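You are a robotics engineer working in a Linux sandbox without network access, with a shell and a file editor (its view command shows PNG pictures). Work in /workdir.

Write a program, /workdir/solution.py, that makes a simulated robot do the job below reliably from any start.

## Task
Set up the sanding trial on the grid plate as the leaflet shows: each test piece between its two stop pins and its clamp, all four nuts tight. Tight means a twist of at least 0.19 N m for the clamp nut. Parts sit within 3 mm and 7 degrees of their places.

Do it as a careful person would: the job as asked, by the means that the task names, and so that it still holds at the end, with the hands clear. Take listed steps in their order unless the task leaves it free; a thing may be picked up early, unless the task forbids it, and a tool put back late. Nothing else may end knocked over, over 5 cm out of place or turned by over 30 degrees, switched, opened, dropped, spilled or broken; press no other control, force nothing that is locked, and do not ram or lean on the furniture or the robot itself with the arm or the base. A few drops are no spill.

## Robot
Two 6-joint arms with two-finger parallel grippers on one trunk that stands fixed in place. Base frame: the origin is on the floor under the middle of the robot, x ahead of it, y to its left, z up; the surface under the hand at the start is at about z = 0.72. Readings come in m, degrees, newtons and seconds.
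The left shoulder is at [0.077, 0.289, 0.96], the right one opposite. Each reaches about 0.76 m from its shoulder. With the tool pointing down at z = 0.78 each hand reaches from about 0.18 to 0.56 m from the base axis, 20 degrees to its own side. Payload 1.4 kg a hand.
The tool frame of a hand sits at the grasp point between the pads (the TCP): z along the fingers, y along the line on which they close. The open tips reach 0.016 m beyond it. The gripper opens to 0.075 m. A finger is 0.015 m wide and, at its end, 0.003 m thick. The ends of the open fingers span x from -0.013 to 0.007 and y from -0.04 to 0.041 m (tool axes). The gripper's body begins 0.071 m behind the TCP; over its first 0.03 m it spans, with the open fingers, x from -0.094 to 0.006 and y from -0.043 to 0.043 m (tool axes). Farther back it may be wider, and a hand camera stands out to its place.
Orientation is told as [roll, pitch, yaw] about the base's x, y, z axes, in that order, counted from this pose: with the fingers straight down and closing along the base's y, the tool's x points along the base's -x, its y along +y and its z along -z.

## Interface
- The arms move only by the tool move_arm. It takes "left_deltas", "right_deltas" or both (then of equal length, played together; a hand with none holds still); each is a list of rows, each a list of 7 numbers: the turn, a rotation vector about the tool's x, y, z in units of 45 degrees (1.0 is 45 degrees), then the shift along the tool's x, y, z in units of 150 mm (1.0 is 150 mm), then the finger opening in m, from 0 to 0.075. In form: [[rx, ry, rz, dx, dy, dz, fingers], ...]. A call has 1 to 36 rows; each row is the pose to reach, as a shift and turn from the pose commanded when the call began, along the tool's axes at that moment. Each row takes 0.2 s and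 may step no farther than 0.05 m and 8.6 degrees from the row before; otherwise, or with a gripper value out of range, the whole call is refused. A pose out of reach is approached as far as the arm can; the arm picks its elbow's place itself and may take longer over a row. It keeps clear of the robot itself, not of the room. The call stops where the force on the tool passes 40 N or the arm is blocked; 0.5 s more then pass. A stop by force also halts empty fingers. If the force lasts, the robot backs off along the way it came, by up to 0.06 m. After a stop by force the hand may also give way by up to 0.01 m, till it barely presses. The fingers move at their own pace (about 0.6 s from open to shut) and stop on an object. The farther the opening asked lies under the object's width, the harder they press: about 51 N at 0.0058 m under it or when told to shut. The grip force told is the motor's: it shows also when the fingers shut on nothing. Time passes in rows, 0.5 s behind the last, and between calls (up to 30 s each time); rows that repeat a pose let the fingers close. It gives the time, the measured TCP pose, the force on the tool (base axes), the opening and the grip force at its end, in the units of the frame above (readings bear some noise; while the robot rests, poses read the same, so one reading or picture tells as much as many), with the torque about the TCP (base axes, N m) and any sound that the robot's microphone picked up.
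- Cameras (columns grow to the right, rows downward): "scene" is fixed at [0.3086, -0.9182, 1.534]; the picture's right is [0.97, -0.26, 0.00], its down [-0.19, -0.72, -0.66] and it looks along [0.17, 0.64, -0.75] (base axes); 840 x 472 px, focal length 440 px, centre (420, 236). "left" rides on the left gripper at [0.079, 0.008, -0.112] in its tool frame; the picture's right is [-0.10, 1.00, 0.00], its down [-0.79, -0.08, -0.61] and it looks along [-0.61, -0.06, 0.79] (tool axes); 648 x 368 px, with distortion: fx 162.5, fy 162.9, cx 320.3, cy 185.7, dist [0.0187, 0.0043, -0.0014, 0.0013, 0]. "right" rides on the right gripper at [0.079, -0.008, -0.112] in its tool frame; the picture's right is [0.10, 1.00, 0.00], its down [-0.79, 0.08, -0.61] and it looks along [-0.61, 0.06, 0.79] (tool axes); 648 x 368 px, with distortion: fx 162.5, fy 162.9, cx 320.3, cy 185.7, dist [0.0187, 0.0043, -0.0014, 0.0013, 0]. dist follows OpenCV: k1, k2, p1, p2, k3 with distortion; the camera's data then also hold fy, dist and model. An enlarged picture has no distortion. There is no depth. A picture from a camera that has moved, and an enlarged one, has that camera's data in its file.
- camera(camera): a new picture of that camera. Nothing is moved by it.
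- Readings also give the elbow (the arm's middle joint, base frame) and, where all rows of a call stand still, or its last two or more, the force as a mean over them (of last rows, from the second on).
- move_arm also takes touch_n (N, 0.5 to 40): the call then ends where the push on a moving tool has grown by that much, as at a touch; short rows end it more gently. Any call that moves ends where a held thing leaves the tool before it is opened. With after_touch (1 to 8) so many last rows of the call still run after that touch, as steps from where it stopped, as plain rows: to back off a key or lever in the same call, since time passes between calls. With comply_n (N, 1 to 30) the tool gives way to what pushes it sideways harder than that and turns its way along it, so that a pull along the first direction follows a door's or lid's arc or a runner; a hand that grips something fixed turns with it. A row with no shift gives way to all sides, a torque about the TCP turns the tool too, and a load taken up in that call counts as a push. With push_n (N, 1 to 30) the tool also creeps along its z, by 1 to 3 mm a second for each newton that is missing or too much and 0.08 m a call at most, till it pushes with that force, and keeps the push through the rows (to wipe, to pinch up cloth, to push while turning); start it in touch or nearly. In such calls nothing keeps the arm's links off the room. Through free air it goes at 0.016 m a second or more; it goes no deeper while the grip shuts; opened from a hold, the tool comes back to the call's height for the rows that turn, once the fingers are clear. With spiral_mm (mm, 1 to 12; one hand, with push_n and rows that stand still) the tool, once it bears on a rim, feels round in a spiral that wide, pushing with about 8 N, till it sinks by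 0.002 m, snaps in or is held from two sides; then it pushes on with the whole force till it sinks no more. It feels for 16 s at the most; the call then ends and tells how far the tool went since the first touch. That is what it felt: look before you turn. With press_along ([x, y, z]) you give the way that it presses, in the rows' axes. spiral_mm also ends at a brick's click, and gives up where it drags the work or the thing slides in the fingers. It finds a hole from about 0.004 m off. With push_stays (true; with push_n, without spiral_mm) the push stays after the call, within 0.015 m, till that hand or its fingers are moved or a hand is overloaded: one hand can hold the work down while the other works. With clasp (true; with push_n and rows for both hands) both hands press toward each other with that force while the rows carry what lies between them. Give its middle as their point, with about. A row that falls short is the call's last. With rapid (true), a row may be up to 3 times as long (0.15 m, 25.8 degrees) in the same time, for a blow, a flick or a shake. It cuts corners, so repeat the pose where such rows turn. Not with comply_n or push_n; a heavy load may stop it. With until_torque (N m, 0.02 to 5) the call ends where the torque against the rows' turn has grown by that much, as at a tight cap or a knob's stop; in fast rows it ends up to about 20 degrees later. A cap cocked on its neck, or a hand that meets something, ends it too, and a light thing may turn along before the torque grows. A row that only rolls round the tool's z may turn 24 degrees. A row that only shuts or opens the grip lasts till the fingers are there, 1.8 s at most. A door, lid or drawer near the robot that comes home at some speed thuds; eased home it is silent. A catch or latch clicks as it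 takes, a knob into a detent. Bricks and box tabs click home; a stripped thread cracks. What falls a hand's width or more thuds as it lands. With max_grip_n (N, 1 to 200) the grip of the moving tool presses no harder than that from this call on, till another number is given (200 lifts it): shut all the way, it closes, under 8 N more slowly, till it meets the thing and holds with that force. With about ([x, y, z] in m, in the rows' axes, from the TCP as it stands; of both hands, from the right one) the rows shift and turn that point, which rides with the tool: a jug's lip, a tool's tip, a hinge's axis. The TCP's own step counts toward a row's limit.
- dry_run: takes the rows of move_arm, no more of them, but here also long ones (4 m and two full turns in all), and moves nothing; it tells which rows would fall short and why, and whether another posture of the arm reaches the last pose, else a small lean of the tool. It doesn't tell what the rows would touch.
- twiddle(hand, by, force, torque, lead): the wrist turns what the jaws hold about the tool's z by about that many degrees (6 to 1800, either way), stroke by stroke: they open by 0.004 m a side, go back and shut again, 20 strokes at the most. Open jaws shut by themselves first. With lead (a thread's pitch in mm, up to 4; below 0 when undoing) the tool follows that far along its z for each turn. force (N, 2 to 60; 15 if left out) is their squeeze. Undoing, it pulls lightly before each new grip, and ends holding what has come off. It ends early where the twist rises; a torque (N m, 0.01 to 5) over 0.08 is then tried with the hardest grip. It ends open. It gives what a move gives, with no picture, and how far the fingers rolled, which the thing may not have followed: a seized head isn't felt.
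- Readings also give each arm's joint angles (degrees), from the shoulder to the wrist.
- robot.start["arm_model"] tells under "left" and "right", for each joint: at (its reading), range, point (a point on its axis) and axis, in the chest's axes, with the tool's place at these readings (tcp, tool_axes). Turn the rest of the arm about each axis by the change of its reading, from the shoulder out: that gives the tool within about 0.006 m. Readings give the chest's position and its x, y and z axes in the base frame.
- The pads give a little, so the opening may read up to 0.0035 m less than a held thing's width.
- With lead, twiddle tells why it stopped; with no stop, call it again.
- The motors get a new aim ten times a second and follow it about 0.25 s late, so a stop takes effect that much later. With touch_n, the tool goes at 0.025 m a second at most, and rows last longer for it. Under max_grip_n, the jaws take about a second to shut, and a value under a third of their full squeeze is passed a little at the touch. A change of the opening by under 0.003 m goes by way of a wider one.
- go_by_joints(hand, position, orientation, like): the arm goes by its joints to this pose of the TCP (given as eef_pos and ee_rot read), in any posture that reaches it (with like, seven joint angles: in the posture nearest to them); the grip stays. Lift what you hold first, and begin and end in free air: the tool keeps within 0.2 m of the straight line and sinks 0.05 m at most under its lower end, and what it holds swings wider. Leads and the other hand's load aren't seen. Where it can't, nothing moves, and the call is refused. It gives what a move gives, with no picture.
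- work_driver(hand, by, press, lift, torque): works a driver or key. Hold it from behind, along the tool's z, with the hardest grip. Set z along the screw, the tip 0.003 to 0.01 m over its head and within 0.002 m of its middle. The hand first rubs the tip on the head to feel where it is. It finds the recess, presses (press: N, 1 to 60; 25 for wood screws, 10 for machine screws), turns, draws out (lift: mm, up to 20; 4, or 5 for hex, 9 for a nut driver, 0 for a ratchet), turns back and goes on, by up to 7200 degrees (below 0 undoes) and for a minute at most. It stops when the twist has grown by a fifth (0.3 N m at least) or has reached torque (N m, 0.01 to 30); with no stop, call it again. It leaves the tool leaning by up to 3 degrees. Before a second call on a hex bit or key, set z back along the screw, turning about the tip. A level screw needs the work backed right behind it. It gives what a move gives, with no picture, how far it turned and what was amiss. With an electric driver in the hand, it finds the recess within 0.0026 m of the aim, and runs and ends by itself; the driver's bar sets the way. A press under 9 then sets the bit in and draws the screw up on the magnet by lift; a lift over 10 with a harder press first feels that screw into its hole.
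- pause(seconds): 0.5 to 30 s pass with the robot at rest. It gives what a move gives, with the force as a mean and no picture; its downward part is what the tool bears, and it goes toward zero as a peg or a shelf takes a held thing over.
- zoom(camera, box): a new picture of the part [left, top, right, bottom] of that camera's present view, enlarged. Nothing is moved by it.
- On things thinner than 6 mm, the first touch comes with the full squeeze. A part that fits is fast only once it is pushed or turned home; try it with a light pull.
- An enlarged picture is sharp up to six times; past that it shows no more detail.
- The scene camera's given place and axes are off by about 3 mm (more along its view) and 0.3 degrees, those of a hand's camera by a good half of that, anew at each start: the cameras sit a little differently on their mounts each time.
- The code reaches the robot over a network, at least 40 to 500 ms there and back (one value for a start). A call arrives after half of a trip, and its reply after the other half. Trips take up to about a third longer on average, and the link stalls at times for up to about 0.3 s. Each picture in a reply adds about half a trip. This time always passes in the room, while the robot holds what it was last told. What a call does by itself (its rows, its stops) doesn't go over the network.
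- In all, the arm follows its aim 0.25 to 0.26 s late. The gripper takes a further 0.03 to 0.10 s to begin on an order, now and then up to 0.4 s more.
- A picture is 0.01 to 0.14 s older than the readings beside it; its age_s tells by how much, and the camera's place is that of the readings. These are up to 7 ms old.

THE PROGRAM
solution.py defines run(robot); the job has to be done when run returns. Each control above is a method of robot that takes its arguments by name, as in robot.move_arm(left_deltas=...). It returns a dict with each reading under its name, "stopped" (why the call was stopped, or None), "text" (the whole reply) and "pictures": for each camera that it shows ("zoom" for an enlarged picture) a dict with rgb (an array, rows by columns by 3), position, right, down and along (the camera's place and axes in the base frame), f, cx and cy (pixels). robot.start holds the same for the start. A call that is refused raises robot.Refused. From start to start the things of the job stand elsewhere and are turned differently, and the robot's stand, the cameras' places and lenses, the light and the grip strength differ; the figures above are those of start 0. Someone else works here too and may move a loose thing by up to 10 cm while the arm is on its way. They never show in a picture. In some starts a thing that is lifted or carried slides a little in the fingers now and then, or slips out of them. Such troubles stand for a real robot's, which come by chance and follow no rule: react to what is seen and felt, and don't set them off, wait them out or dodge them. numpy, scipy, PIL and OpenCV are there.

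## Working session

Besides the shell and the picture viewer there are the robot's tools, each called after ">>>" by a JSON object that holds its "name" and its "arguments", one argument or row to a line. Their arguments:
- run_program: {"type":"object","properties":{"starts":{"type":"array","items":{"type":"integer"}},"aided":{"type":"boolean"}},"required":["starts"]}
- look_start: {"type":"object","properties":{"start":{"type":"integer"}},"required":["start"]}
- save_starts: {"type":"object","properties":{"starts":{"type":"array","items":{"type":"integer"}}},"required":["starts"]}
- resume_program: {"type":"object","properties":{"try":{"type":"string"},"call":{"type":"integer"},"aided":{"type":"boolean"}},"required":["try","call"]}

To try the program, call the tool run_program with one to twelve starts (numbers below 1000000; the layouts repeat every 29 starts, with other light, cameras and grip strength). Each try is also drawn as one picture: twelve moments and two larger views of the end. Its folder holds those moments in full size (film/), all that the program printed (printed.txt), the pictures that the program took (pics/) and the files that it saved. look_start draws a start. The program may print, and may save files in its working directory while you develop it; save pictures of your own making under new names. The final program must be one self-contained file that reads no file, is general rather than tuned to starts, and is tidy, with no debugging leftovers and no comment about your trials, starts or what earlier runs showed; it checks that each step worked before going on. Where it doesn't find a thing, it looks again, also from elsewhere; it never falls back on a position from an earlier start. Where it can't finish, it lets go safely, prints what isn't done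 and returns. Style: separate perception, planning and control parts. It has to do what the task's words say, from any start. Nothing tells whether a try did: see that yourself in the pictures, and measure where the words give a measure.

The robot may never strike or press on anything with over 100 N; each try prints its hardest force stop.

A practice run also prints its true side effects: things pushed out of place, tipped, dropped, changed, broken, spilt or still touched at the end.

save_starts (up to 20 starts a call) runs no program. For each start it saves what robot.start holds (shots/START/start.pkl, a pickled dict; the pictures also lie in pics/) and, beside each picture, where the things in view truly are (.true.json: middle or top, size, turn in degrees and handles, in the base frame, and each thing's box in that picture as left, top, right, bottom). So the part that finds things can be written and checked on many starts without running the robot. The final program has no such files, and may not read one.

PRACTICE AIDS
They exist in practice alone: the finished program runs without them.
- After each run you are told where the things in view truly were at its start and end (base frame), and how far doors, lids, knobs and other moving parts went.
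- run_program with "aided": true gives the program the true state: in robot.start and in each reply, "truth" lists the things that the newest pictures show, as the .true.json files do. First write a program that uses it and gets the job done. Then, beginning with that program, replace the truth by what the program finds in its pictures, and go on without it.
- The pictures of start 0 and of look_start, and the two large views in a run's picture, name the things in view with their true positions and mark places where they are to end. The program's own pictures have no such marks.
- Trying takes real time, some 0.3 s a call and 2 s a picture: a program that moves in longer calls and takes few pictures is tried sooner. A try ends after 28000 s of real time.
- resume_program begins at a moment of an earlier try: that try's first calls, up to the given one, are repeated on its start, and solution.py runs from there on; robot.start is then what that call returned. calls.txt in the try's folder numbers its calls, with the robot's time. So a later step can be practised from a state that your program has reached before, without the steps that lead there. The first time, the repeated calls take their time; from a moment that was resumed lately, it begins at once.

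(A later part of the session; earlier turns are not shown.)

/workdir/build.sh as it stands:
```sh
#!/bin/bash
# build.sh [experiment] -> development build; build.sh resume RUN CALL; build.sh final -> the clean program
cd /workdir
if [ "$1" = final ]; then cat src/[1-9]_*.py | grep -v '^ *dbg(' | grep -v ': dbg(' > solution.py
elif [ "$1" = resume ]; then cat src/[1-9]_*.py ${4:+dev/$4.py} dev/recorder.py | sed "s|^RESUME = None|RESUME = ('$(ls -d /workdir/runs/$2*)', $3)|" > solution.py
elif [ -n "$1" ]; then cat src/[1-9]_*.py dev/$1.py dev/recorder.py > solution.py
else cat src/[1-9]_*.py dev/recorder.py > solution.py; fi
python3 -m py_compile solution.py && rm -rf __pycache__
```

```bash
cd /workdir && cat src/5_control.py
```

```text
# ======================================================================================
# Control
# ======================================================================================

class Trouble(Exception):
    """A step did not work out."""


class Moved(Trouble):
    """A thing is not where it was last seen."""


class Missing(Trouble):
    """A thing is nowhere to be found."""


class Lost(Trouble):
    """A thing has got away, near the pose that it last had."""

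    def __init__(self, thing, how):
        super().__init__(f"the {thing.kind.name} {how}")
        self.thing = thing


class Arm:
    """One arm with its gripper and camera. Poses are true poses in the plate's frame."""

    def __init__(self, robot, side):
        start = robot.start
        self.robot, self.side = robot, side
        self.chain = Chain(start["arm_model"][side], frame(start["chest position"], np.array(start["chest axes"]).T))
        self.outward = 1 if side == "left" else -1
        self.grip = OPEN
        self.held = self.hold = self.calibration = None     # hold is the tool's pose in the held thing's frame
        self._note(start)
        self.calibration = Calibration(self.chain, np.eye(4), self.angles)
        self.drive = Drive(self.chain, self.read)
        picture = start["pictures"][side]
        self.gains = colour_cast(picture["rgb"])
        self.wide = View(picture, self.gains)
        self.mount = inv(self.read) @ self.wide.pose
        self.mounted = self.ready = self.parked = False

    # ---- readings

    def _note(self, reply):
        side = self.side
        turn = Rotation.from_euler("xyz", reply[side + "_ee_rot"], degrees=True).as_matrix()
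        self.read = frame(reply[side + "_eef_pos"], turn @ tool_axes(0, 0))
        self.opening = reply[side + "_opening"]
        self.force, self.torque = np.array(reply[side + "_force"]), np.array(reply[side + "_wrist_torque"])
        self.angles = self.chain.solve(self.read)
        if self.calibration:
            self.calibration.follow(self.angles)
        if self.held:
            self.held.pose = self.pose @ inv(self.hold)
        return reply

    @property
    def pose(self):
        return self.calibration.true_pose(self.read)

    @property
    def load(self):
        """The corners of the held thing in the tool's frame."""
        return apply(inv(self.hold), self.held.kind.corners) if self.held else np.zeros((0, 3))

    def in_base(self, x, y, z, yaw=0, tilt=0):
        return inv(self.calibration.plate) @ frame((x, y, z), tool_axes(yaw * DEG, tilt * DEG))

    @property
    def shoulder(self):
        return apply(inv(self.calibration.plate), self.chain.shoulder)

    def facing(self, point, turn, tilt):
        """The tool at a point, with the camera looking away from the shoulder but for a turn."""
        x, y, _ = point - self.shoulder
        return frame(point, tool_axes(np.arctan2(y, x) + turn, tilt))

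    def is_easy(self, tools):
        return ((self.chain.margin(self.calibration.rough_angles(tools)) > 7 * DEG)
                & (self.chain.room(self.calibration.plate @ tools) > 5 * MM))

    # ---- moving

    def _rows(self, base, poses):
        rows, last = [], np.zeros(3)
        for step in inv(base) @ np.array(poses):
            turn = rotvec(step)
            long_way = turn * (1 - 2 * np.pi / max(np.linalg.norm(turn), 1e-9))
            last = min(turn, long_way, key=lambda way: np.linalg.norm(way - last))
            rows.append([*(last / (45 * DEG)).tolist(), *(step[:3, 3] / 0.15).tolist(), float(self.grip)])
        return rows

    def _send(self, aims, **options):
        """Sends the motors through these aims, in rows that are short enough."""
        starts = [self.drive.aim] + aims[:-1]
        aims = [row for start, end in zip(starts, aims) for row in self._line(start, end, 0.048, 8.3 * DEG)]
        self.parked = False
        while aims:
            batch, aims = aims[:36], aims[36:]
            rows = self._rows(self.drive.aim, batch)
            reply = self._note(self.robot.move_arm(**{self.side + "_deltas": rows}, **options))
            self.drive.aim = batch[-1]
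            stop = reply["stopped"] or ""
            if stop:
                self.drive.aim = self.read
            if self.held and ("left the tool" in stop or self.opening < 3 * MM):
                thing, self.held = self.held, None
                self.let_go()
                raise Lost(thing, "slipped out of the fingers")
            if "torque grew" in stop:
                return
            if stop:
                raise Trouble(f"the {self.side} arm was {stop}")
            if any("out of reach" in key for key in reply):
                self.drive.revise(self.angles, self.calibration.load, 1.0)
                raise Trouble(f"the {self.side} arm fell short")

    def _line(self, start, end, step, turn=7.6 * DEG):
        twist = twist_between(start, end, start[:3, 3])
        count = int(np.ceil(max(np.linalg.norm(twist[:3]) / step, np.linalg.norm(twist[3:]) / turn, 1e-6)))
        return [nudge(twist * (k + 1) / count, start[:3, 3]) @ start for k in range(count)]

    def _swing(self, start, angles, end, end_angles):
        """Read poses along a joint motion, kept off the robot's body and with the lowest point on a straight ramp."""
        shares = np.linspace(0, 1, 121)
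        poses = [self.chain.forward(angles + share * (end_angles - angles))[0] for share in shares]
        heights = np.linspace(lowest(start, self.load), lowest(end, self.load), len(shares))
        rooms = np.minimum(self.chain.room(start) + 0.15 * shares, self.chain.room(end) + 0.15 * (1 - shares))
        path = [start]
        for k, (share, pose) in enumerate(zip(shares, poses)):
            pose[2, 3] += heights[k] - lowest(pose, self.load)
            pose[0, 3] += 1.3 * max(0, min(rooms[k], 30 * MM) - self.chain.room(pose))
            gap = twist_between(path[-1], pose, path[-1][:3, 3])
            pace = 0.5 if len(path) == 1 or share > 0.93 else 1.0
            if k and (np.linalg.norm(gap[:3]) > 0.04 * pace or np.linalg.norm(gap[3:]) > 7.5 * DEG * pace):
                path.append(poses[k - 1])
        return path[1:] + self._line(path[-1], end, 0.04)

    def _path(self, goals, step):
        """Read poses through the goals: straight to near ones, by the joints to far ones."""
        poses, last, angles = [], self.read, self.angles
        for goal in goals:
            found = self.calibration.reading_for(goal)
            if found is None:
                raise Trouble(f"the {self.side} hand cannot reach {np.round(goal[:3, 3], 3)}")
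            read, next_angles = found
            far = distance(last, read) > 0.06 or np.abs(next_angles - angles)[[0, 5]].max() > 25 * DEG
            poses += self._swing(last, angles, read, next_angles) if far else self._line(last, read, step)
            last, angles = read, next_angles
        return poses

    def move(self, *goals, grip=None, step=0.015, touching=False, **options):
        """Goes through the goals. With touching, something may hold the hand back on the way."""
        self.grip = self.grip if grip is None else grip
        start, poses = self.read, self._path(goals, step)
        self._send(self.drive.aims(self.angles, poses + poses[-1:], self.calibration.load), **options)
        if not touching:
            way, miss = (np.linalg.norm((pose - poses[-1])[:3, 3]) for pose in (start, self.read))
            self.drive.revise(self.angles, self.calibration.load, min(1.0, 0.35 + way / 0.3 + (miss / (10 * MM)) ** 2))
        dbg("         move miss", tw(twist_between(poses[-1], self.read, poses[-1][:3, 3])), "way", round(np.linalg.norm((start - poses[-1])[:3, 3]) / MM), self.force)

    def settle(self, goal, within):
        """Goes to a near goal, and tries again while the joints' friction keeps the hand off it."""
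        for _ in range(4):
            self.move(goal, step=6 * MM)
            dbg("      settle", tw(twist_between(self.pose, goal, self.pose[:3, 3])), self.force)
            if np.linalg.norm((self.pose - goal)[:3, 3]) < within:
                break

    def raised(self, pose):
        return shifted(pose, z=max(0, TRAVEL - lowest(pose, self.load)))

    def rise(self):
        if lowest(self.pose, self.load) < TRAVEL - 8 * MM:
            self.move(shifted(self.pose, z=8 * MM), self.raised(self.pose), step=8 * MM)

    def travel(self, goal, grip=None):
        """Rises clear of everything and goes to the goal, or to a clear height above it."""
        self.rise()
        self.move(self.raised(goal), grip=grip)

    def can_reach(self, *goals):
        """Asks the robot whether the arm gets through these poses without meeting itself."""
        try:
            poses = self._path(goals, 0.1)
        except Trouble:
            return False
        poses = poses[::-1][::int(np.ceil(len(poses) / 36))][::-1]
        try:
            reply = self.robot.dry_run(**{self.side + "_deltas": self._rows(self.drive.aim, poses)})
        except self.robot.Refused:
            return True
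        return not any("fall short" in key for key in reply)

    def park(self):
        if not self.parked:
            self.travel(self.in_base(0.24, 0.54 * self.outward, 0.9, 35 * self.outward))
            self.parked = True

        self.grip = opening
        self._send([self.drive.aim] * 2)

    def take(self, thing, hold):
        self.held, self.hold, self.calibration.load = thing, hold, thing.kind.mass
        thing.pose = self.pose @ inv(hold)

    def let_go(self, room=10 * MM, push=0.0):
        """Stops bearing down and carrying first, so that the arm does not spring away as the fingers open."""
        self.calibration.load = 0.0
        if self.held:
            self.held, self.drive.sides = None, np.zeros(6)
            rest = self.read @ inv(self.pose) @ shifted(self.pose, x=push)
            self._send(self.drive.aims(self.angles, [rest] * 2, 0.0))
        if self.grip == 0:
            self.set_grip(min(OPEN, self.opening + room))

    # ---- looking

    def look(self, at=None, zoom=1.0):
        """A picture from the hand camera, enlarged about a point if asked."""
        self.wide.pose = self.pose @ self.mount
        if zoom > 1:
            size = np.array(self.wide.hidden.shape[::-1])
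            half = size / zoom / 2
            middle = np.clip(self.wide.pixels(at), half, size - half)
            corners = np.round(np.r_[middle - half, middle + half]).astype(int).tolist()
            picture = self.robot.zoom(camera=self.side, box=corners)["pictures"]["zoom"]
        else:
            picture = self.robot.camera(camera=self.side)["pictures"][self.side]
        view = View(picture, self.gains)
        view.pose = self.pose @ self.mount
        body = box(100, 130, -100, -58) + (-0.044, 0, 0)
        view.hide([apply(self.pose, solid) for solid in finger_solids(self.opening) + [body]])
        return view

    def look_closely(self, thing):
        """An enlarged picture that a thing fills well, with some room around it."""
        self.wide.pose = self.pose @ self.mount
        pixels = self.wide.pixels(thing.corners)
        extent = np.ptp(pixels, axis=0) + 0.03 * self.wide.scale(thing.middle)
        return self.look(thing.middle, min(6.0, (self.wide.hidden.shape[::-1] / extent).min()))

    def fix_mount(self):
        """Finds how the camera sits on the hand from the outline of the fingers, unless that is known."""
        if self.mounted:
            return
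        tool = self.pose
        view = self.look(tool[:3, 3], 2.2)
        view.hidden[:] = 0
        view.hide([apply(tool, box(120, 160, -100, -45) + (-0.05, 0, 0))])
        fingers = [apply(tool, solid) for solid in finger_solids(self.opening)]
        prior = np.diag([3 * MM] * 3 + [0.2 * DEG] * 3) ** 2
        fit = fit_solids(view, [(fingers, "shade")], 5 * MM, prior, view.pose[:3, 3])
        if fit.edges > 0.5:
            self.mount, self.mounted = inv(tool) @ inv(nudge(fit.twist, view.pose[:3, 3])) @ view.pose, True
        dbg("   mount", pp(self.mount), round(fit.edges, 2))

    def fix_on_plate(self, view, bench):
        """Corrects the hand's pose by what the picture shows of the plate."""
        pivot = self.pose[:3, 3]
        things = bench.studs + bench.placed + bench.loose + [self.held] * bool(self.held)
        fit = fit_plate(view, things, [t for t in bench.placed if t.kind is CLAMP], self.calibration.doubt(), pivot)
        dbg("      plate", tw(fit.twist), "sd", tw(np.sqrt(np.diag(fit.spread)))[:3], round(fit.edges, 2), fit.spots)
        if fit.spots < (5 if self.ready else 14) and not (self.ready and fit.edges > 0.5 and surface_at(pivot) > TABLE):
            return False
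        self.calibration.learn(self.read, inv(nudge(fit.twist, pivot)) @ self.pose, fit.spread)
        view.pose = self.pose @ self.mount
        if self.held:
            self.held.pose = self.pose @ inv(self.hold)
        return True
```

```bash
cd /workdir && sed -n 1,270p src/6_job.py
```

```text
# ======================================================================================
# The job
# ======================================================================================

THREAD_LEAD = 1.25 * MM
SLACK_TORQUE, TIGHT_TORQUE = 0.1, 0.33      # N m beyond what the wrist reads while a nut runs free

# Where the hands look from, in the base frame: x, y, z, yaw and tilt.
LOOKOUTS = {
    "right": [(0.32, -0.22, 0.96, 0, 10), (0.30, -0.50, 0.96, -10, 5), (0.46, -0.50, 0.96, -10, 20),
              (0.32, -0.68, 0.96, -30, 15), (0.48, -0.25, 0.96, 0, 20), (0.26, -0.36, 0.93, 0, -15)],
    "left": [(0.32, 0.04, 0.96, -25, 15), (0.30, 0.22, 0.96, 0, 5), (0.48, 0.10, 0.96, -20, 25),
             (0.42, 0.34, 0.96, 0, 15), (0.26, 0.12, 0.93, -20, -15)],
}
KINDS = (RACK, PIN, CLAMP, NUT) + PIECES


class Job:
    def __init__(self, robot):
        self.robot = robot
        self.right, self.left = Arm(robot, "right"), Arm(robot, "left")
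        self.arms = []          # the arms that know where the plate is
        self.bench = Bench()
        self.steps = leaflet_steps()
        self.done = {}
        self.tried = []         # the legs that were begun for the present step
        self.started = []       # the nut that is on a stud but not yet tight

    # ---- getting to know the bench

    def use(self, arm):
        """Clears the way for an arm."""
        for other in (self.right, self.left):
            if other is not arm:
                other.park()

    def sight_plate(self, arm, goal):
        """Goes to a pose and starts an arm's calibration anew from there; tells whether the plate shows at all."""
        arm.move(goal, grip=OPEN)
        arm.fix_mount()
        arm.calibration, arm.ready = Calibration(arm.chain, np.eye(4), arm.angles), False
        view = arm.look()
        plate = find_plate(view)
        if plate is not None:
            dbg("   plate at", pp(plate))
            arm.calibration = Calibration(arm.chain, plate, arm.angles)
            view.pose = arm.pose @ arm.mount
            arm.ready = arm.fix_on_plate(view, self.bench)
        return plate is not None

    def calibrate(self, arm):
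        """Shows the plate to an arm's camera from several postures; tells whether it mostly was where expected."""
        fixes = []
        for x, y, z, turn, tilt in ((0, 0.12, 0.12, 0, 10), (0.02, 0.1, 0.08, 85, 0), (0.04, 0.08, 0.08, 0, 35),
                                    (0.02, 0.1, 0.07, -85, 0), (-0.03, 0.13, 0.07, 0, -15), (-0.04, 0.16, 0.07, 0, 20)):
            goal = arm.facing((x, y * arm.outward, z), turn * DEG, tilt * DEG)
            if len(fixes) < 5 and arm.calibration.reading_for(goal):
                arm.travel(goal)
                fixes.append(arm.fix_on_plate(arm.look(), self.bench))
                arm.fix_mount()
        return 2 * sum(fixes) > len(fixes)

    def prepare(self, arm):
        """Finds the plate and teaches an arm how its readings relate to it; tells whether that worked."""
        self.use(arm)
        for spot in LOOKOUTS[arm.side]:
            if self.sight_plate(arm, arm.in_base(*spot)) and not arm.ready:
                nearer = arm.facing((-0.02, 0.16 * arm.outward, 0.16), 0, 20 * DEG)
                if arm.calibration.reading_for(nearer):
                    self.sight_plate(arm, nearer)
            if arm.ready and self.calibrate(arm):
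                return True
        return False

    def glance(self, arm, kinds=KINDS):
        """Takes a wide picture, to correct the hand's pose and to see what lies around."""
        view = arm.look()
        arm.fix_on_plate(view, self.bench)
        if kinds:
            self.bench.notice(view.without([arm.held] * bool(arm.held)), kinds)

    def survey(self, arm, enough, least=0):
        """Looks around from one place after another until enough() holds."""
        for count, spot in enumerate(LOOKOUTS[arm.side]):
            if count >= least and enough():
                break
            self.use(arm)
            arm.travel(arm.in_base(*spot), grip=OPEN)
            self.glance(arm)
        for t in self.bench.loose: dbg("   knows", t.kind.name, pp(arm.calibration.plate @ frame(t.middle, t.pose[:3, :3])), round(t.score, 2))

    def look_over(self, point):
        """Brings one camera after another to where it sees a point well, and yields its arm."""
        for turn, height in ((0, 0.07), (60, 0.09), (-60, 0.09)):
            for arm in sorted(self.arms, key=lambda arm: np.linalg.norm(arm.shoulder - point) - 0.1 * (not arm.parked)):
                goals = [arm.facing((*point[:2], height), turn * DEG, tilt * DEG) for tilt in (0, 20, 40, -20)]
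                goals = [goal for goal in goals if arm.is_easy(goal)]
                if goals:
                    self.use(arm)
                    arm.travel(goals[0], grip=OPEN)
                    yield arm
                    break

    def look_for(self, lost):
        """Looks for a thing that has got away, around where it last was."""
        self.bench.fallen.add(lost.kind)
        for arm in self.look_over(lost.middle):
            self.glance(arm)
            for t in self.bench.of_kind(lost.kind): dbg("   knows", t.kind.name, pp(frame(t.middle, t.pose[:3, :3])), round(t.score, 2))
            if len(self.bench.of_kind(lost.kind)) >= self.wanted(lost.kind):
                break

    def wanted(self, kind):
        return sum(step.kind is kind for step in self.steps if step not in self.done)

    def find(self, kind, goal):
        """The loose things of a kind: fallen ones and those on the plate first, then the handiest."""
        for _ in range(2):
            for arm in self.arms[::-1] if kind in PIECES else self.arms:
                if not self.bench.of_kind(kind):
                    self.survey(arm, lambda: self.bench.of_kind(kind))
            if self.bench.of_kind(kind) and kind in PIECES:
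                return [max(self.bench.of_kind(kind), key=lambda thing: thing.score)]
            if self.bench.of_kind(kind):
                return sorted(self.bench.of_kind(kind), key=lambda thing: np.linalg.norm(thing.middle - self.right.shoulder)
                              + 0.3 * distance(thing.pose, goal) + thing.upright - self.bench.plate.is_under(thing.middle))
            self.bench.fallen.add(kind)
        raise Missing(f"no loose {kind.name} was found")

    # ---- taking and carrying

    def spot(self, arm, thing, height):
        """Measures a thing that lies before the hand at about this height."""
        view = self.bench.clear_view(arm.look_closely(thing), thing)
        start = Thing(thing.kind, slid(thing.pose, view.pose, height), seated=thing.seated)
        seen = max((refine_resting(view, start, reach * MM) for reach in (3, 7)), key=lambda t: t.score)
        dbg("      spot", tw(twist_between(thing.pose, seen.pose, thing.middle)), round(seen.score, 2), "z", round(seen.pose[2, 3] / MM, 1))
        if seen.score < 0.55:
            self.bench.loose.remove(thing)
            raise Moved(f"the {thing.kind.name} is not where it was seen")
        thing.pose = seen.pose

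    def pick(self, arm, thing, grasp):
        planned = Thing(thing.kind, thing.pose)
        arm.travel(thing.pose @ grasp.tool, grip=grasp.opening)
        self.glance(arm)
        if (thing not in self.bench.loose or not same_place(thing, planned) or abs(thing.turned_from(planned.pose)) > 15 * DEG
                or clearance((thing.pose @ grasp.tool)[None], grasp.width, grasp.opening, self.bench.around(thing))[0] < -1 * MM):
            raise Moved(f"the {thing.kind.name} is not where it was seen")
        height = thing.pose[2, 3]
        self.spot(arm, thing, height)
        goal = thing.pose @ grasp.tool
        arm.move(shifted(goal, z=thing.corners[:, 2].max() + 5 * MM - lowest(goal)))
        self.spot(arm, thing, height)
        arm.settle(thing.pose @ grasp.tool, 1.5 * MM)
        self.spot(arm, thing, height)
        before = inv(thing.pose) @ arm.pose
        arm.set_grip(0)
        dbg("      closed", arm.opening, arm.force)
        self.bench.loose.remove(thing)
        if abs(arm.opening - grasp.width) > 6 * MM:
            arm.set_grip(grasp.opening)
            raise Lost(thing, "was missed by the fingers")
        arm.take(thing, before @ frame((0, apply(inv(before), thing.kind.middle)[1], 0)))
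        self.check_hold(arm)
        thing.seated = False
        arm.move(shifted(arm.pose, z=15 * MM), arm.raised(arm.pose), step=5 * MM)
        dbg("      lifted", arm.opening, arm.force)

    def check_hold(self, arm):
        """Measures how the thing sits in the fingers, where it may have slid."""
        thing = arm.held
        view, swivel = self.bench.clear_view(arm.look_closely(thing), thing), 4.0 if thing.kind is CLAMP else 1.0
        seen = refine(view, thing, (1.0, 0.7, 0.7, 1.0, 0.7, swivel), 4 * MM, arm.pose[:3, :3])
        dbg("      hold", tw(twist_between(inv(arm.hold), inv(arm.pose) @ seen.pose, apply(inv(arm.pose), thing.middle))), round(seen.score, 2))
        if seen.score < 0.6:
            slid_on = refine(view, thing, (2.5, 0.7, 4.0, 1.5, 8.0, swivel), 8 * MM, arm.pose[:3, :3])
            dbg("      hold2", tw(twist_between(inv(arm.hold), inv(arm.pose) @ slid_on.pose, apply(inv(arm.pose), thing.middle))), round(slid_on.score, 2))
            if slid_on.score > seen.score + 0.15 and np.linalg.norm(slid_on.middle - thing.middle) < 10 * MM:
                seen = slid_on
        if seen.score > 0.5:
            arm.take(thing, inv(seen.pose) @ arm.pose)

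    def choose_leg(self, things, goal):
        """The easiest first leg, on the way of one of the things to the goal, that the robot says it can make."""
        blocked = []
        for leg in (leg for slack in (14 * MM, 7 * MM) for thing in things
                    for leg in plan_legs(self.arms, self.bench, thing, goal, slack, self.tried)):
            arm, start, end = leg.arm, leg.thing.pose @ leg.grasp.tool, leg.place @ leg.grasp.tool
            if any(arm is other and np.allclose(pose, tool, atol=0.02) for other, pose in blocked for tool in (start, end)):
                continue
            self.use(arm)
            arm.rise()
            dbg(*DEBUG["quiet"])
            if not arm.can_reach(arm.raised(start), shifted(start, x=-8 * MM, z=-8 * MM)):
                blocked.append((arm, start))
            elif not arm.can_reach(arm.raised(start), arm.raised(end), shifted(end, x=-8 * MM, z=-8 * MM)):
                blocked.append((arm, end))
            else:
                return leg
        self.bench.loose = [thing for thing in self.bench.loose if thing not in things]
        raise Lost(things[0], "lies where no hand can take it")

    def fetch(self, kind, goal):
        """Takes a thing so that it can go to the goal, putting it down to change the grasp if need be."""
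        for _ in range(4):
            leg = self.choose_leg(self.find(kind, goal), goal)
            self.tried.append(leg)
            self.pick(leg.arm, leg.thing, leg.grasp)
            if leg.final:
                return leg.arm, leg.place
            self.put_down(leg.arm, leg.place)
        raise Trouble(f"the {kind.name} could not be brought to its place")

    def bring(self, arm, place):
        arm.travel(place @ arm.hold)
        self.glance(arm)
        self.check_hold(arm)

    def put_down(self, arm, place):
        """Puts the held thing on the table."""
        thing = arm.held
        self.bring(arm, place)
        arm.move(shifted(place, z=7 * MM) @ arm.hold)
        self.sink(arm, place, -4 * MM)
        arm.let_go()
        thing.pose = frame((*thing.pose[:2, 3], place[2, 3]), place[:3, :3])
        self.bench.loose.append(thing)
        arm.rise()

    # ---- fitting

    def line_up(self, arm, place, within):
        """Lowers the held thing to a place in free air, by sight, so that the joints keep moving one way.

        A clamp comes from behind, so as not to land on its test piece.
        """
        back = 3.5 * MM * (arm.held.kind is CLAMP)
        for count, height in enumerate((7, 3, 0, -0.7, 7, 3, 0, -0.7, 7, 3, 0)):
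            arm.move(shifted(place, x=-back * (height > 0), z=height * MM) @ arm.hold, step=6 * MM)
            self.glance(arm, ())
            miss = twist_between(arm.held.pose, place, place[:3, 3])
            dbg("      line up", height, tw(miss), arm.force)
            if height < 4 and np.linalg.norm(miss[:2]) < within + 0.08 * MM * count and np.linalg.norm(miss[3:]) < 1 * DEG:
                return

    def sink(self, arm, place, height):
        """Lowers the held thing straight down to a height over its place; tells how high it has stayed."""
        arm.move(shifted(arm.pose, z=place[2, 3] + height - arm.held.pose[2, 3]), step=2 * MM, touching=True)
        dbg("      sink", round(height / MM), tw(twist_between(place, arm.held.pose, place[:3, 3])), arm.force)
        return arm.held.pose[2, 3] - place[2, 3]

    def fit_in(self, arm, place, mouth, is_in):
        """Lowers the held thing into a hole or over a stud, met at the height of mouth, until is_in() holds."""
        self.bring(arm, place)
        for attempt in range(8):
            aside = 0.7 * np.sqrt(attempt) * MM * np.array([np.cos(2.4 * attempt), np.sin(2.4 * attempt)])
            self.line_up(arm, shifted(place, *aside, mouth + 3 * MM), 0.7 * MM)
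            if is_in(self.sink(arm, place, mouth - 8 * MM)):
                return
            arm.move(shifted(arm.pose, z=place[2, 3] + mouth + 12 * MM - arm.held.pose[2, 3]), step=5 * MM)
            self.check_hold(arm)
            if clearance((place @ arm.hold)[None], arm.opening, arm.opening, self.bench.around())[0] < -1.5 * MM:
                break
        raise Trouble(f"the {arm.held.kind.name} does not go into its place")

    def slide_home(self, arm, place, mouth):
        def is_in(height):
            for depth in (3, 7):
                if 2 * MM < height < mouth - 4 * MM:
```

```bash
cd /workdir && sed -n 271,520p src/6_job.py; cat dev/recorder.py dev/expdrop.py
```

```text
                    height = self.sink(arm, place, -depth * MM)
            return height < mouth - 8.5 * MM

        self.fit_in(arm, place, mouth, is_in)

    def lay_against_pins(self, arm, place):
        self.bring(arm, place)
        arm.move(shifted(place, x=-5 * MM, z=24 * MM) @ arm.hold)
        aim = shifted(place, x=-0.3 * MM)
        ledge = CLAMP.size[2] * any(other.kind is CLAMP and abs((other.pose - place)[1, 3]) < PITCH for other in self.bench.placed)
        for attempt in range(5):
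            if attempt:
                arm.move(shifted(arm.pose, x=-2 * MM, z=14 * MM + ledge), step=5 * MM)
            self.line_up(arm, shifted(aim, x=-1.5 * MM, z=3 * MM + ledge), 1.0 * MM)
            if ledge:
                arm.move(shifted(aim, x=2 * MM, z=ledge) @ arm.hold, step=2 * MM, touching=True)
            arm.move(shifted(aim, z=-2 * MM) @ arm.hold, step=2 * MM, touching=True)
            self.glance(arm, ())
            self.check_hold(arm)
            miss = twist_between(arm.held.pose, place, place[:3, 3])
            dbg("      laid", tw(miss), arm.force)
            if np.linalg.norm(miss[:2] * (0.5, 1)) < 1.2 * MM + 0.15 * MM * attempt and miss[2] > -5 * MM:
                break
            aim = shifted(aim, *np.clip(0.5 * miss[:2], -1 * MM, 1 * MM))
        if miss[2] < -1 * MM:
            self.sink(arm, place, -3 * MM)
        arm.let_go(push=max(miss[0], 0) + 3 * MM)

    def measure(self, arm, kind, place, height=0.0):
        """The thing that is expected at a place, as the camera finds it there."""
        self.glance(arm, ())
        thing = Thing(kind, shifted(place, z=height), seated=kind is PIN)
        view = self.bench.clear_view(arm.look_closely(thing), thing)
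        spread = (3, 3, 0.3, 0.1, 0.1, 5) if kind in PIECES else (0.5, 0.5, 3, 0.1, 0.1, 5 if kind is CLAMP else 0.01)
        seen = max((refine(view, thing, spread, reach * MM) for reach in (3, 7)), key=lambda t: t.score)
        dbg("   measured", kind.name, tw(twist_between(place, seen.pose, place[:3, 3])), round(seen.score, 2))
        return seen

    def confirm(self, arm, step, within):
        """Books a step as done if one of two looks finds its thing in place; else the thing counts as loose again."""
        if step in self.done:
            self.bench.placed.remove(self.done.pop(step))
        for again in (False, True):
            arm = next(self.look_over(step.place[:3, 3]), arm) if again else arm
            seen = self.measure(arm, step.kind, step.place)
            x, y, z = (seen.pose - step.place)[:3, 3]
            if seen.score > 0.4 and np.linalg.norm([x, y, max(z, 0)]) < within and abs(seen.turned_from(step.place)) < 5 * DEG:
                self.book(step, seen)
                return True
        self.bench.loose += [seen] * int(seen.score > 0.55)
        self.bench.fallen.add(step.kind)
        return False

    def book(self, step, thing):
        self.done[step] = thing
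        self.bench.placed.append(thing)

    # ---- tightening

    def turns_for(self, arm, place, hold):
        """The turns of a nut, clockwise, that make the longest stroke which the arm can follow."""
        turns = turning_range(arm, place, hold)
        for cut in (0, 2, 3, 4, 5):
            turns = turns[cut:len(turns) - cut]
            tools = [shifted(place, z=5 * MM) @ level(0, 0, 0, turn) @ hold for turn in turns[::3]]
            if len(turns) > 9 and arm.can_reach(arm.raised(tools[0]), *tools):
                dbg("      turns", (turns[[0, -1]] + yaw_of(place @ hold)) / DEG)
                return turns
        return turns[:0]

    def stroke(self, arm, tools, twists):
        """Turns the held nut through these tool poses; tells whether it has become tight.

        The twists read so far are mostly those of the nut running free, so they tell the wrist's own friction.
        """
        def twist():
            twists.append(arm.torque[2])
            dbg("         twist", round(yaw_of(arm.pose) / DEG), arm.torque, arm.force)
            return twists[-1] - np.median(twists[:12])

        yaws = np.array([yaw_of(tool) for tool in tools])
        ahead = tools[1:]
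        while ahead:
            arm.move(ahead.pop(0), touching=True)
            felt = twist()
            if felt > TIGHT_TORQUE:
                return True
            if ahead and felt < SLACK_TORQUE:
                arm.move(*ahead[::-1][::3][::-1], touching=True, until_torque=0.27)
                ahead = tools[max(np.argmin(np.abs(wrap(yaws - yaw_of(arm.pose)))), len(tools) - len(ahead)) + 1:]
                twist()
        return False

    def set_on_stud(self, arm, place):
        """Sets the held nut on its stud and gives it a first turn."""
        mouth = STUD.size[2] - place[2, 3]
        turns = self.turns_for(arm, place, arm.hold)
        turns = turns if len(turns) else np.zeros(1)
        self.fit_in(arm, place @ level(0, 0, 0, turns[0]), mouth, lambda height: height < mouth - 1.2 * MM)
        low = shifted(place, z=arm.held.pose[2, 3] - place[2, 3] - 3 * MM)
        self.started.append(Thing(NUT, place))
        try:
            self.stroke(arm, [low @ level(0, 0, 0, turn) @ arm.hold for turn in turns], [])
        finally:
            arm.let_go(14 * MM)

    def tighten(self, place):
        """Turns the nut that is on a stud, stroke by stroke, until it is down and tight."""
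        for arm, hold in ways_to_turn(self.arms, place):
            self.use(arm)
            turns = self.turns_for(arm, place, hold)
            if len(turns):
                break
        else:
            raise Trouble("no hand has room to turn the nut")
        nut, height, twists = self.started[0], 6 * MM, []
        advance = THREAD_LEAD * (turns[0] - turns[-1]) / (2 * np.pi)

        def tools(height):
            return [shifted(place, z=height) @ level(0, 0, 0, turn) @ hold for turn in turns]

        arm.travel(tools(height)[0], grip=NUT.size[0] + 14 * MM)
        for count in range(int(16 * MM / advance)):
            seen = self.measure(arm, NUT, place, height)
            if seen.score > 0.35:
                height = max(0, height + (seen.pose[2, 3] - place[2, 3] - height) * (0.6 if count else 1))
            arm.settle(tools(height)[0], 1.2 * MM)
            arm.set_grip(0)
            if abs(arm.opening - NUT.size[0]) > 5 * MM:
                arm.set_grip(NUT.size[0] + 14 * MM)
                raise Lost(self.started.pop(), "has come off its stud")
            arm.take(nut, hold)
            try:
                tight = self.stroke(arm, tools(max(height - 2.5 * MM, -1.5 * MM)), twists)
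                dbg("      stroke", tight, round(height / MM, 1), tw(twist_between(place, nut.pose, place[:3, 3]))[:5], arm.force, arm.opening)
            finally:
                arm.let_go(14 * MM)
            if tight and height < 2.5 * MM:
                return
            height = max(height - advance, 0)
            arm.move(*tools(height + 3 * MM)[::3][::-1])
        raise Trouble("the nut does not get tight")

    # ---- the steps

    def carry_out(self, step):
        if not self.started:
            arm, place = self.fetch(step.kind, step.place)
            if step.kind is PIN:
                self.slide_home(arm, place, -PIN.corners[:, 2].min())
            elif step.kind is CLAMP:
                self.slide_home(arm, place, STUD.size[2])
            elif step.kind is NUT:
                self.set_on_stud(arm, place)
            else:
                self.lay_against_pins(arm, place)
        if step.kind is NUT:
            self.tighten(step.place)
            self.book(step, self.started.pop())
        else:
            arm.let_go()
            arm.rise()
            if not self.confirm(arm, step, min(1.9 + 0.15 * len(self.tried), 2.6) * MM):
                raise Lost(Thing(step.kind, step.place), "does not sit well")

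    def free_hands(self):
        """Puts down on the table whatever a hand still holds, and lifts the hands clear."""
        for arm in self.arms:
            try:
                arm.rise()
            except Trouble:
                arm.let_go()
                arm.rise()
                raise
            if arm.held:
                thing = arm.held
                places = free_places(self.bench, thing, thing.pose, round(lean_of(thing.pose) / DEG) * (not thing.upright))
                costs = efforts(arm, self.bench, thing, places, [Grasp(arm.hold, arm.opening, arm.opening + 10 * MM)])[:, 0]
                ranked = [places[k] for k in np.argsort(costs + [3 * distance(place, thing.pose) for place in places])]
                self.put_down(arm, next((place for place in ranked[:40] if arm.can_reach(
                    arm.raised(place @ arm.hold), shifted(place, x=-8 * MM, z=-8 * MM) @ arm.hold)), ranked[0]))

    def attempt(self, step):
        """Carries a step out, starting it anew when it goes wrong."""
        lost, self.tried = None, []
        for _ in range(10):
            dbg("STEP", step.kind.name, step.letter)
            try:
                self.free_hands()
                if lost:
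                    self.look_for(lost)
                lost = None
                return self.carry_out(step)
            except (Trouble, self.robot.Refused) as trouble:
                dbg("!!", trouble)
                lost, reason = getattr(trouble, "thing", lost), trouble
                if isinstance(trouble, Missing):
                    break
        raise Trouble(reason)

    def inspect(self):
        """Looks again at the test pieces and the clamps that have no nut yet; tells whether all are still in place."""
        count = len(self.done)
        for letter, y, *_ in STATIONS:
            steps = [step for step in self.steps if step in self.done and step.letter == letter and step.kind is not PIN]
            arm = next(self.look_over(np.array([STUD_X + 0.06, y, 0])), None)
            for step in steps[:1 if steps[-1].kind is NUT else 2] if arm else ():
                self.confirm(arm, step, 2.7 * MM)
                if step not in self.done: dbg("!! inspection", step.kind.name, step.letter)
        return len(self.done) == count

    def get_ready(self):
        for arm, kinds in ((self.left, PIECES), (self.right, (PIN, CLAMP, NUT))):
            if self.prepare(arm):
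                self.arms.insert(0, arm)
                self.survey(arm, lambda: all(len(self.bench.of_kind(kind)) >= self.wanted(kind) for kind in kinds), 3)
        if not self.arms:
            raise Trouble("the grid plate was not found")

    def do(self):
        self.get_ready()
        for left_out in ((CLAMP, NUT), (NUT,), ()):
            for _ in range(3):
                for step in self.steps:
                    if step not in self.done and step.kind not in left_out:
                        self.attempt(step)
                if self.inspect() or not left_out:
                    break


def run(robot):
    job = Job(robot)
    for part in (job.do, job.free_hands, lambda: job.use(None)):
        try:
            part()
        except (Trouble, robot.Refused) as trouble:
            print("Stopped:", trouble)
    for step in job.steps:
        if step not in job.done:
            print(f"Not done: {step.kind.name} at {step.letter}")

# ---- development harness (not part of the final program)
import pickle as _pickle, sys as _sys, traceback as _tb, time as _time
DEBUG = {"log": [], "t": 0.0, "out": _sys.stdout, "n": 0, "snap": None}
RESUME = None
def _pack(o):
    if isinstance(o, dict):
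        return {k: (("png", cv2.imencode(".png", v)[1].tobytes()) if k == "rgb" else _pack(v)) for k, v in o.items()}
    return o
class _Pickler(_pickle.Pickler):
    def persistent_id(self, o):
        if isinstance(o, type) and globals().get(o.__name__) is o and o.__module__ == Kind.__module__: return ("class", o.__name__)
        if isinstance(o, Kind): return ("kind", o.name)
        if type(o).__name__ in ("Recorder", "Replay"): return ("robot", None)
class _Unpickler(_pickle.Unpickler):
    def persistent_load(self, key):
        if key[0] == "class": return globals()[key[1]]
        if key[0] == "kind": return [k for k in globals().values() if isinstance(k, Kind) and k.name == key[1]][0]
        return DEBUG["robot"]
_attempt, _init = Job.attempt, Job.__init__
def _attempt2(self, step, *a):
    if DEBUG["snap"]:
        for arm in self.arms: arm.wide.log = arm.wide.log[:1, :1]
        with open(f"{DEBUG['snap']}/snap_{DEBUG['n']}.pkl", "wb") as f: _Pickler(f).dump(self.__dict__)
    return _attempt(self, step, *a)
Job.attempt = _attempt2
def _init2(self, robot):
    if not RESUME: return _init(self, robot)
    DEBUG["robot"] = robot; DEBUG["n"] = robot.n = RESUME[1]
    self.__dict__.update(_Unpickler(open(f"{RESUME[0]}/snap_{RESUME[1]}.pkl", "rb")).load())
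    Job.get_ready = lambda self: None
    for k, v in Bench().__dict__.items(): self.bench.__dict__.setdefault(k, v)
Job.__init__ = _init2
class Recorder:
    def __init__(self, robot):
        self._robot, self.start, self.Refused = robot, robot.start, robot.Refused
        self._f = open("calls.pkl", "wb"); _pickle.dump(_pack(dict(self.start)), self._f); self.n = 0
    def __getattr__(self, name):
        def call(**kw):
            self.n += 1; DEBUG["n"] = self.n
            try: r = getattr(self._robot, name)(**kw)
            except self.Refused as e:
                _pickle.dump((name, kw, str(e)), self._f); self._f.flush(); dbg("REFUSED", name, e); raise
            DEBUG["t"] = r.get("time_s", DEBUG["t"]); DEBUG["last"] = r
            _pickle.dump((name, kw, _pack(dict(r))), self._f); self._f.flush()
            extra = [l for l in r["text"].split("\n") if name not in ("zoom", "camera") and not any(l.startswith(p) for p in ("left_", "right_", "chest", "time_s", "left joints allow", "right joints allow", "every row is in"))]
            if extra or r["stopped"]: dbg("        >>", name, extra or r["stopped"])
            return r
        return call
def dbg(*a, quiet=None):
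    if quiet: DEBUG["quiet"] = quiet; return
    with np.printoptions(precision=2, suppress=True, linewidth=200):
        print(f"#{DEBUG.get('n', 0)} {DEBUG['t']:.0f}s", *a, file=DEBUG["out"], flush=True)
def tw(t): return np.asarray(t)[:6] * [1e3, 1e3, 1e3, 1 / DEG, 1 / DEG, 1 / DEG]
def pp(T): return np.r_[T[:3, 3] * 1e3, np.round(rotvec(T) / DEG, 1)]
_run = run
def run(robot):
    DEBUG["out"] = open("dbg.txt", "w"); DEBUG["snap"] = "."
    try: _run(Recorder(robot))
    except Exception as e:
        dbg(_tb.format_exc()); print("CRASH", repr(e))

# ---- experiment: drops every thing once
import os as _os
DROP = dict(rng=np.random.default_rng(int(_os.getcwd().split("start")[-1]) + int(_os.getcwd().split("/")[-1][:3])), step=None, left=0)
_carry, _bring, _attempt0 = Job.carry_out, Job.bring, Job.attempt
def _attempt3(self, step):
    DROP["left"] = 1
    try: _attempt0(self, step)
    except Trouble as t:
        dbg("!! GAVE UP", t); self.book(step, Thing(step.kind, step.place, seated=step.kind is PIN)); self.started.clear()
Job.attempt = _attempt3
def _bring2(self, arm, place):
    if DROP["left"]:
        DROP["left"] = 0; rng = DROP["rng"]
        share = 0 if rng.random() < 0.5 else rng.random()
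        a, b = arm.pose, arm.raised(place @ arm.hold)
        goal = nudge(twist_between(a, b, a[:3, 3]) * share, a[:3, 3]) @ a
        if share and arm.calibration.reading_for(goal): arm.move(goal)
        thing, arm.held = arm.held, None; arm.calibration.load = 0
        arm.set_grip(min(OPEN, arm.opening + 0.012)); self.robot.pause(seconds=1.5)
        r = self.robot.camera(camera=arm.side)
        dbg("!! DROP", thing.kind.name, round(share, 2), pp(thing.pose))
        name = {PIN: "stop pin", NUT: "clamp nut", CLAMP: "side clamp"}.get(thing.kind, thing.kind.name)
        T = r.get("truth") or []
        for t in T if isinstance(T, list) else T["things"]:
            if t["name"] == name: dbg("   truth", apply(inv(arm.calibration.plate), t["centre"]) / MM, {k: v for k, v in t.items() if k in ("size", "yaw", "tilt")})
        raise Lost(thing, "was dropped")
    return _bring(self, arm, place)
Job.bring = _bring2
Job.tighten = lambda self, place: None
```

```bash
cd /workdir && cp -r src src_bak_033 && ./build.sh && echo built && python3 -m pyflakes solution.py 2>/dev/null | head
```

```text
built
```

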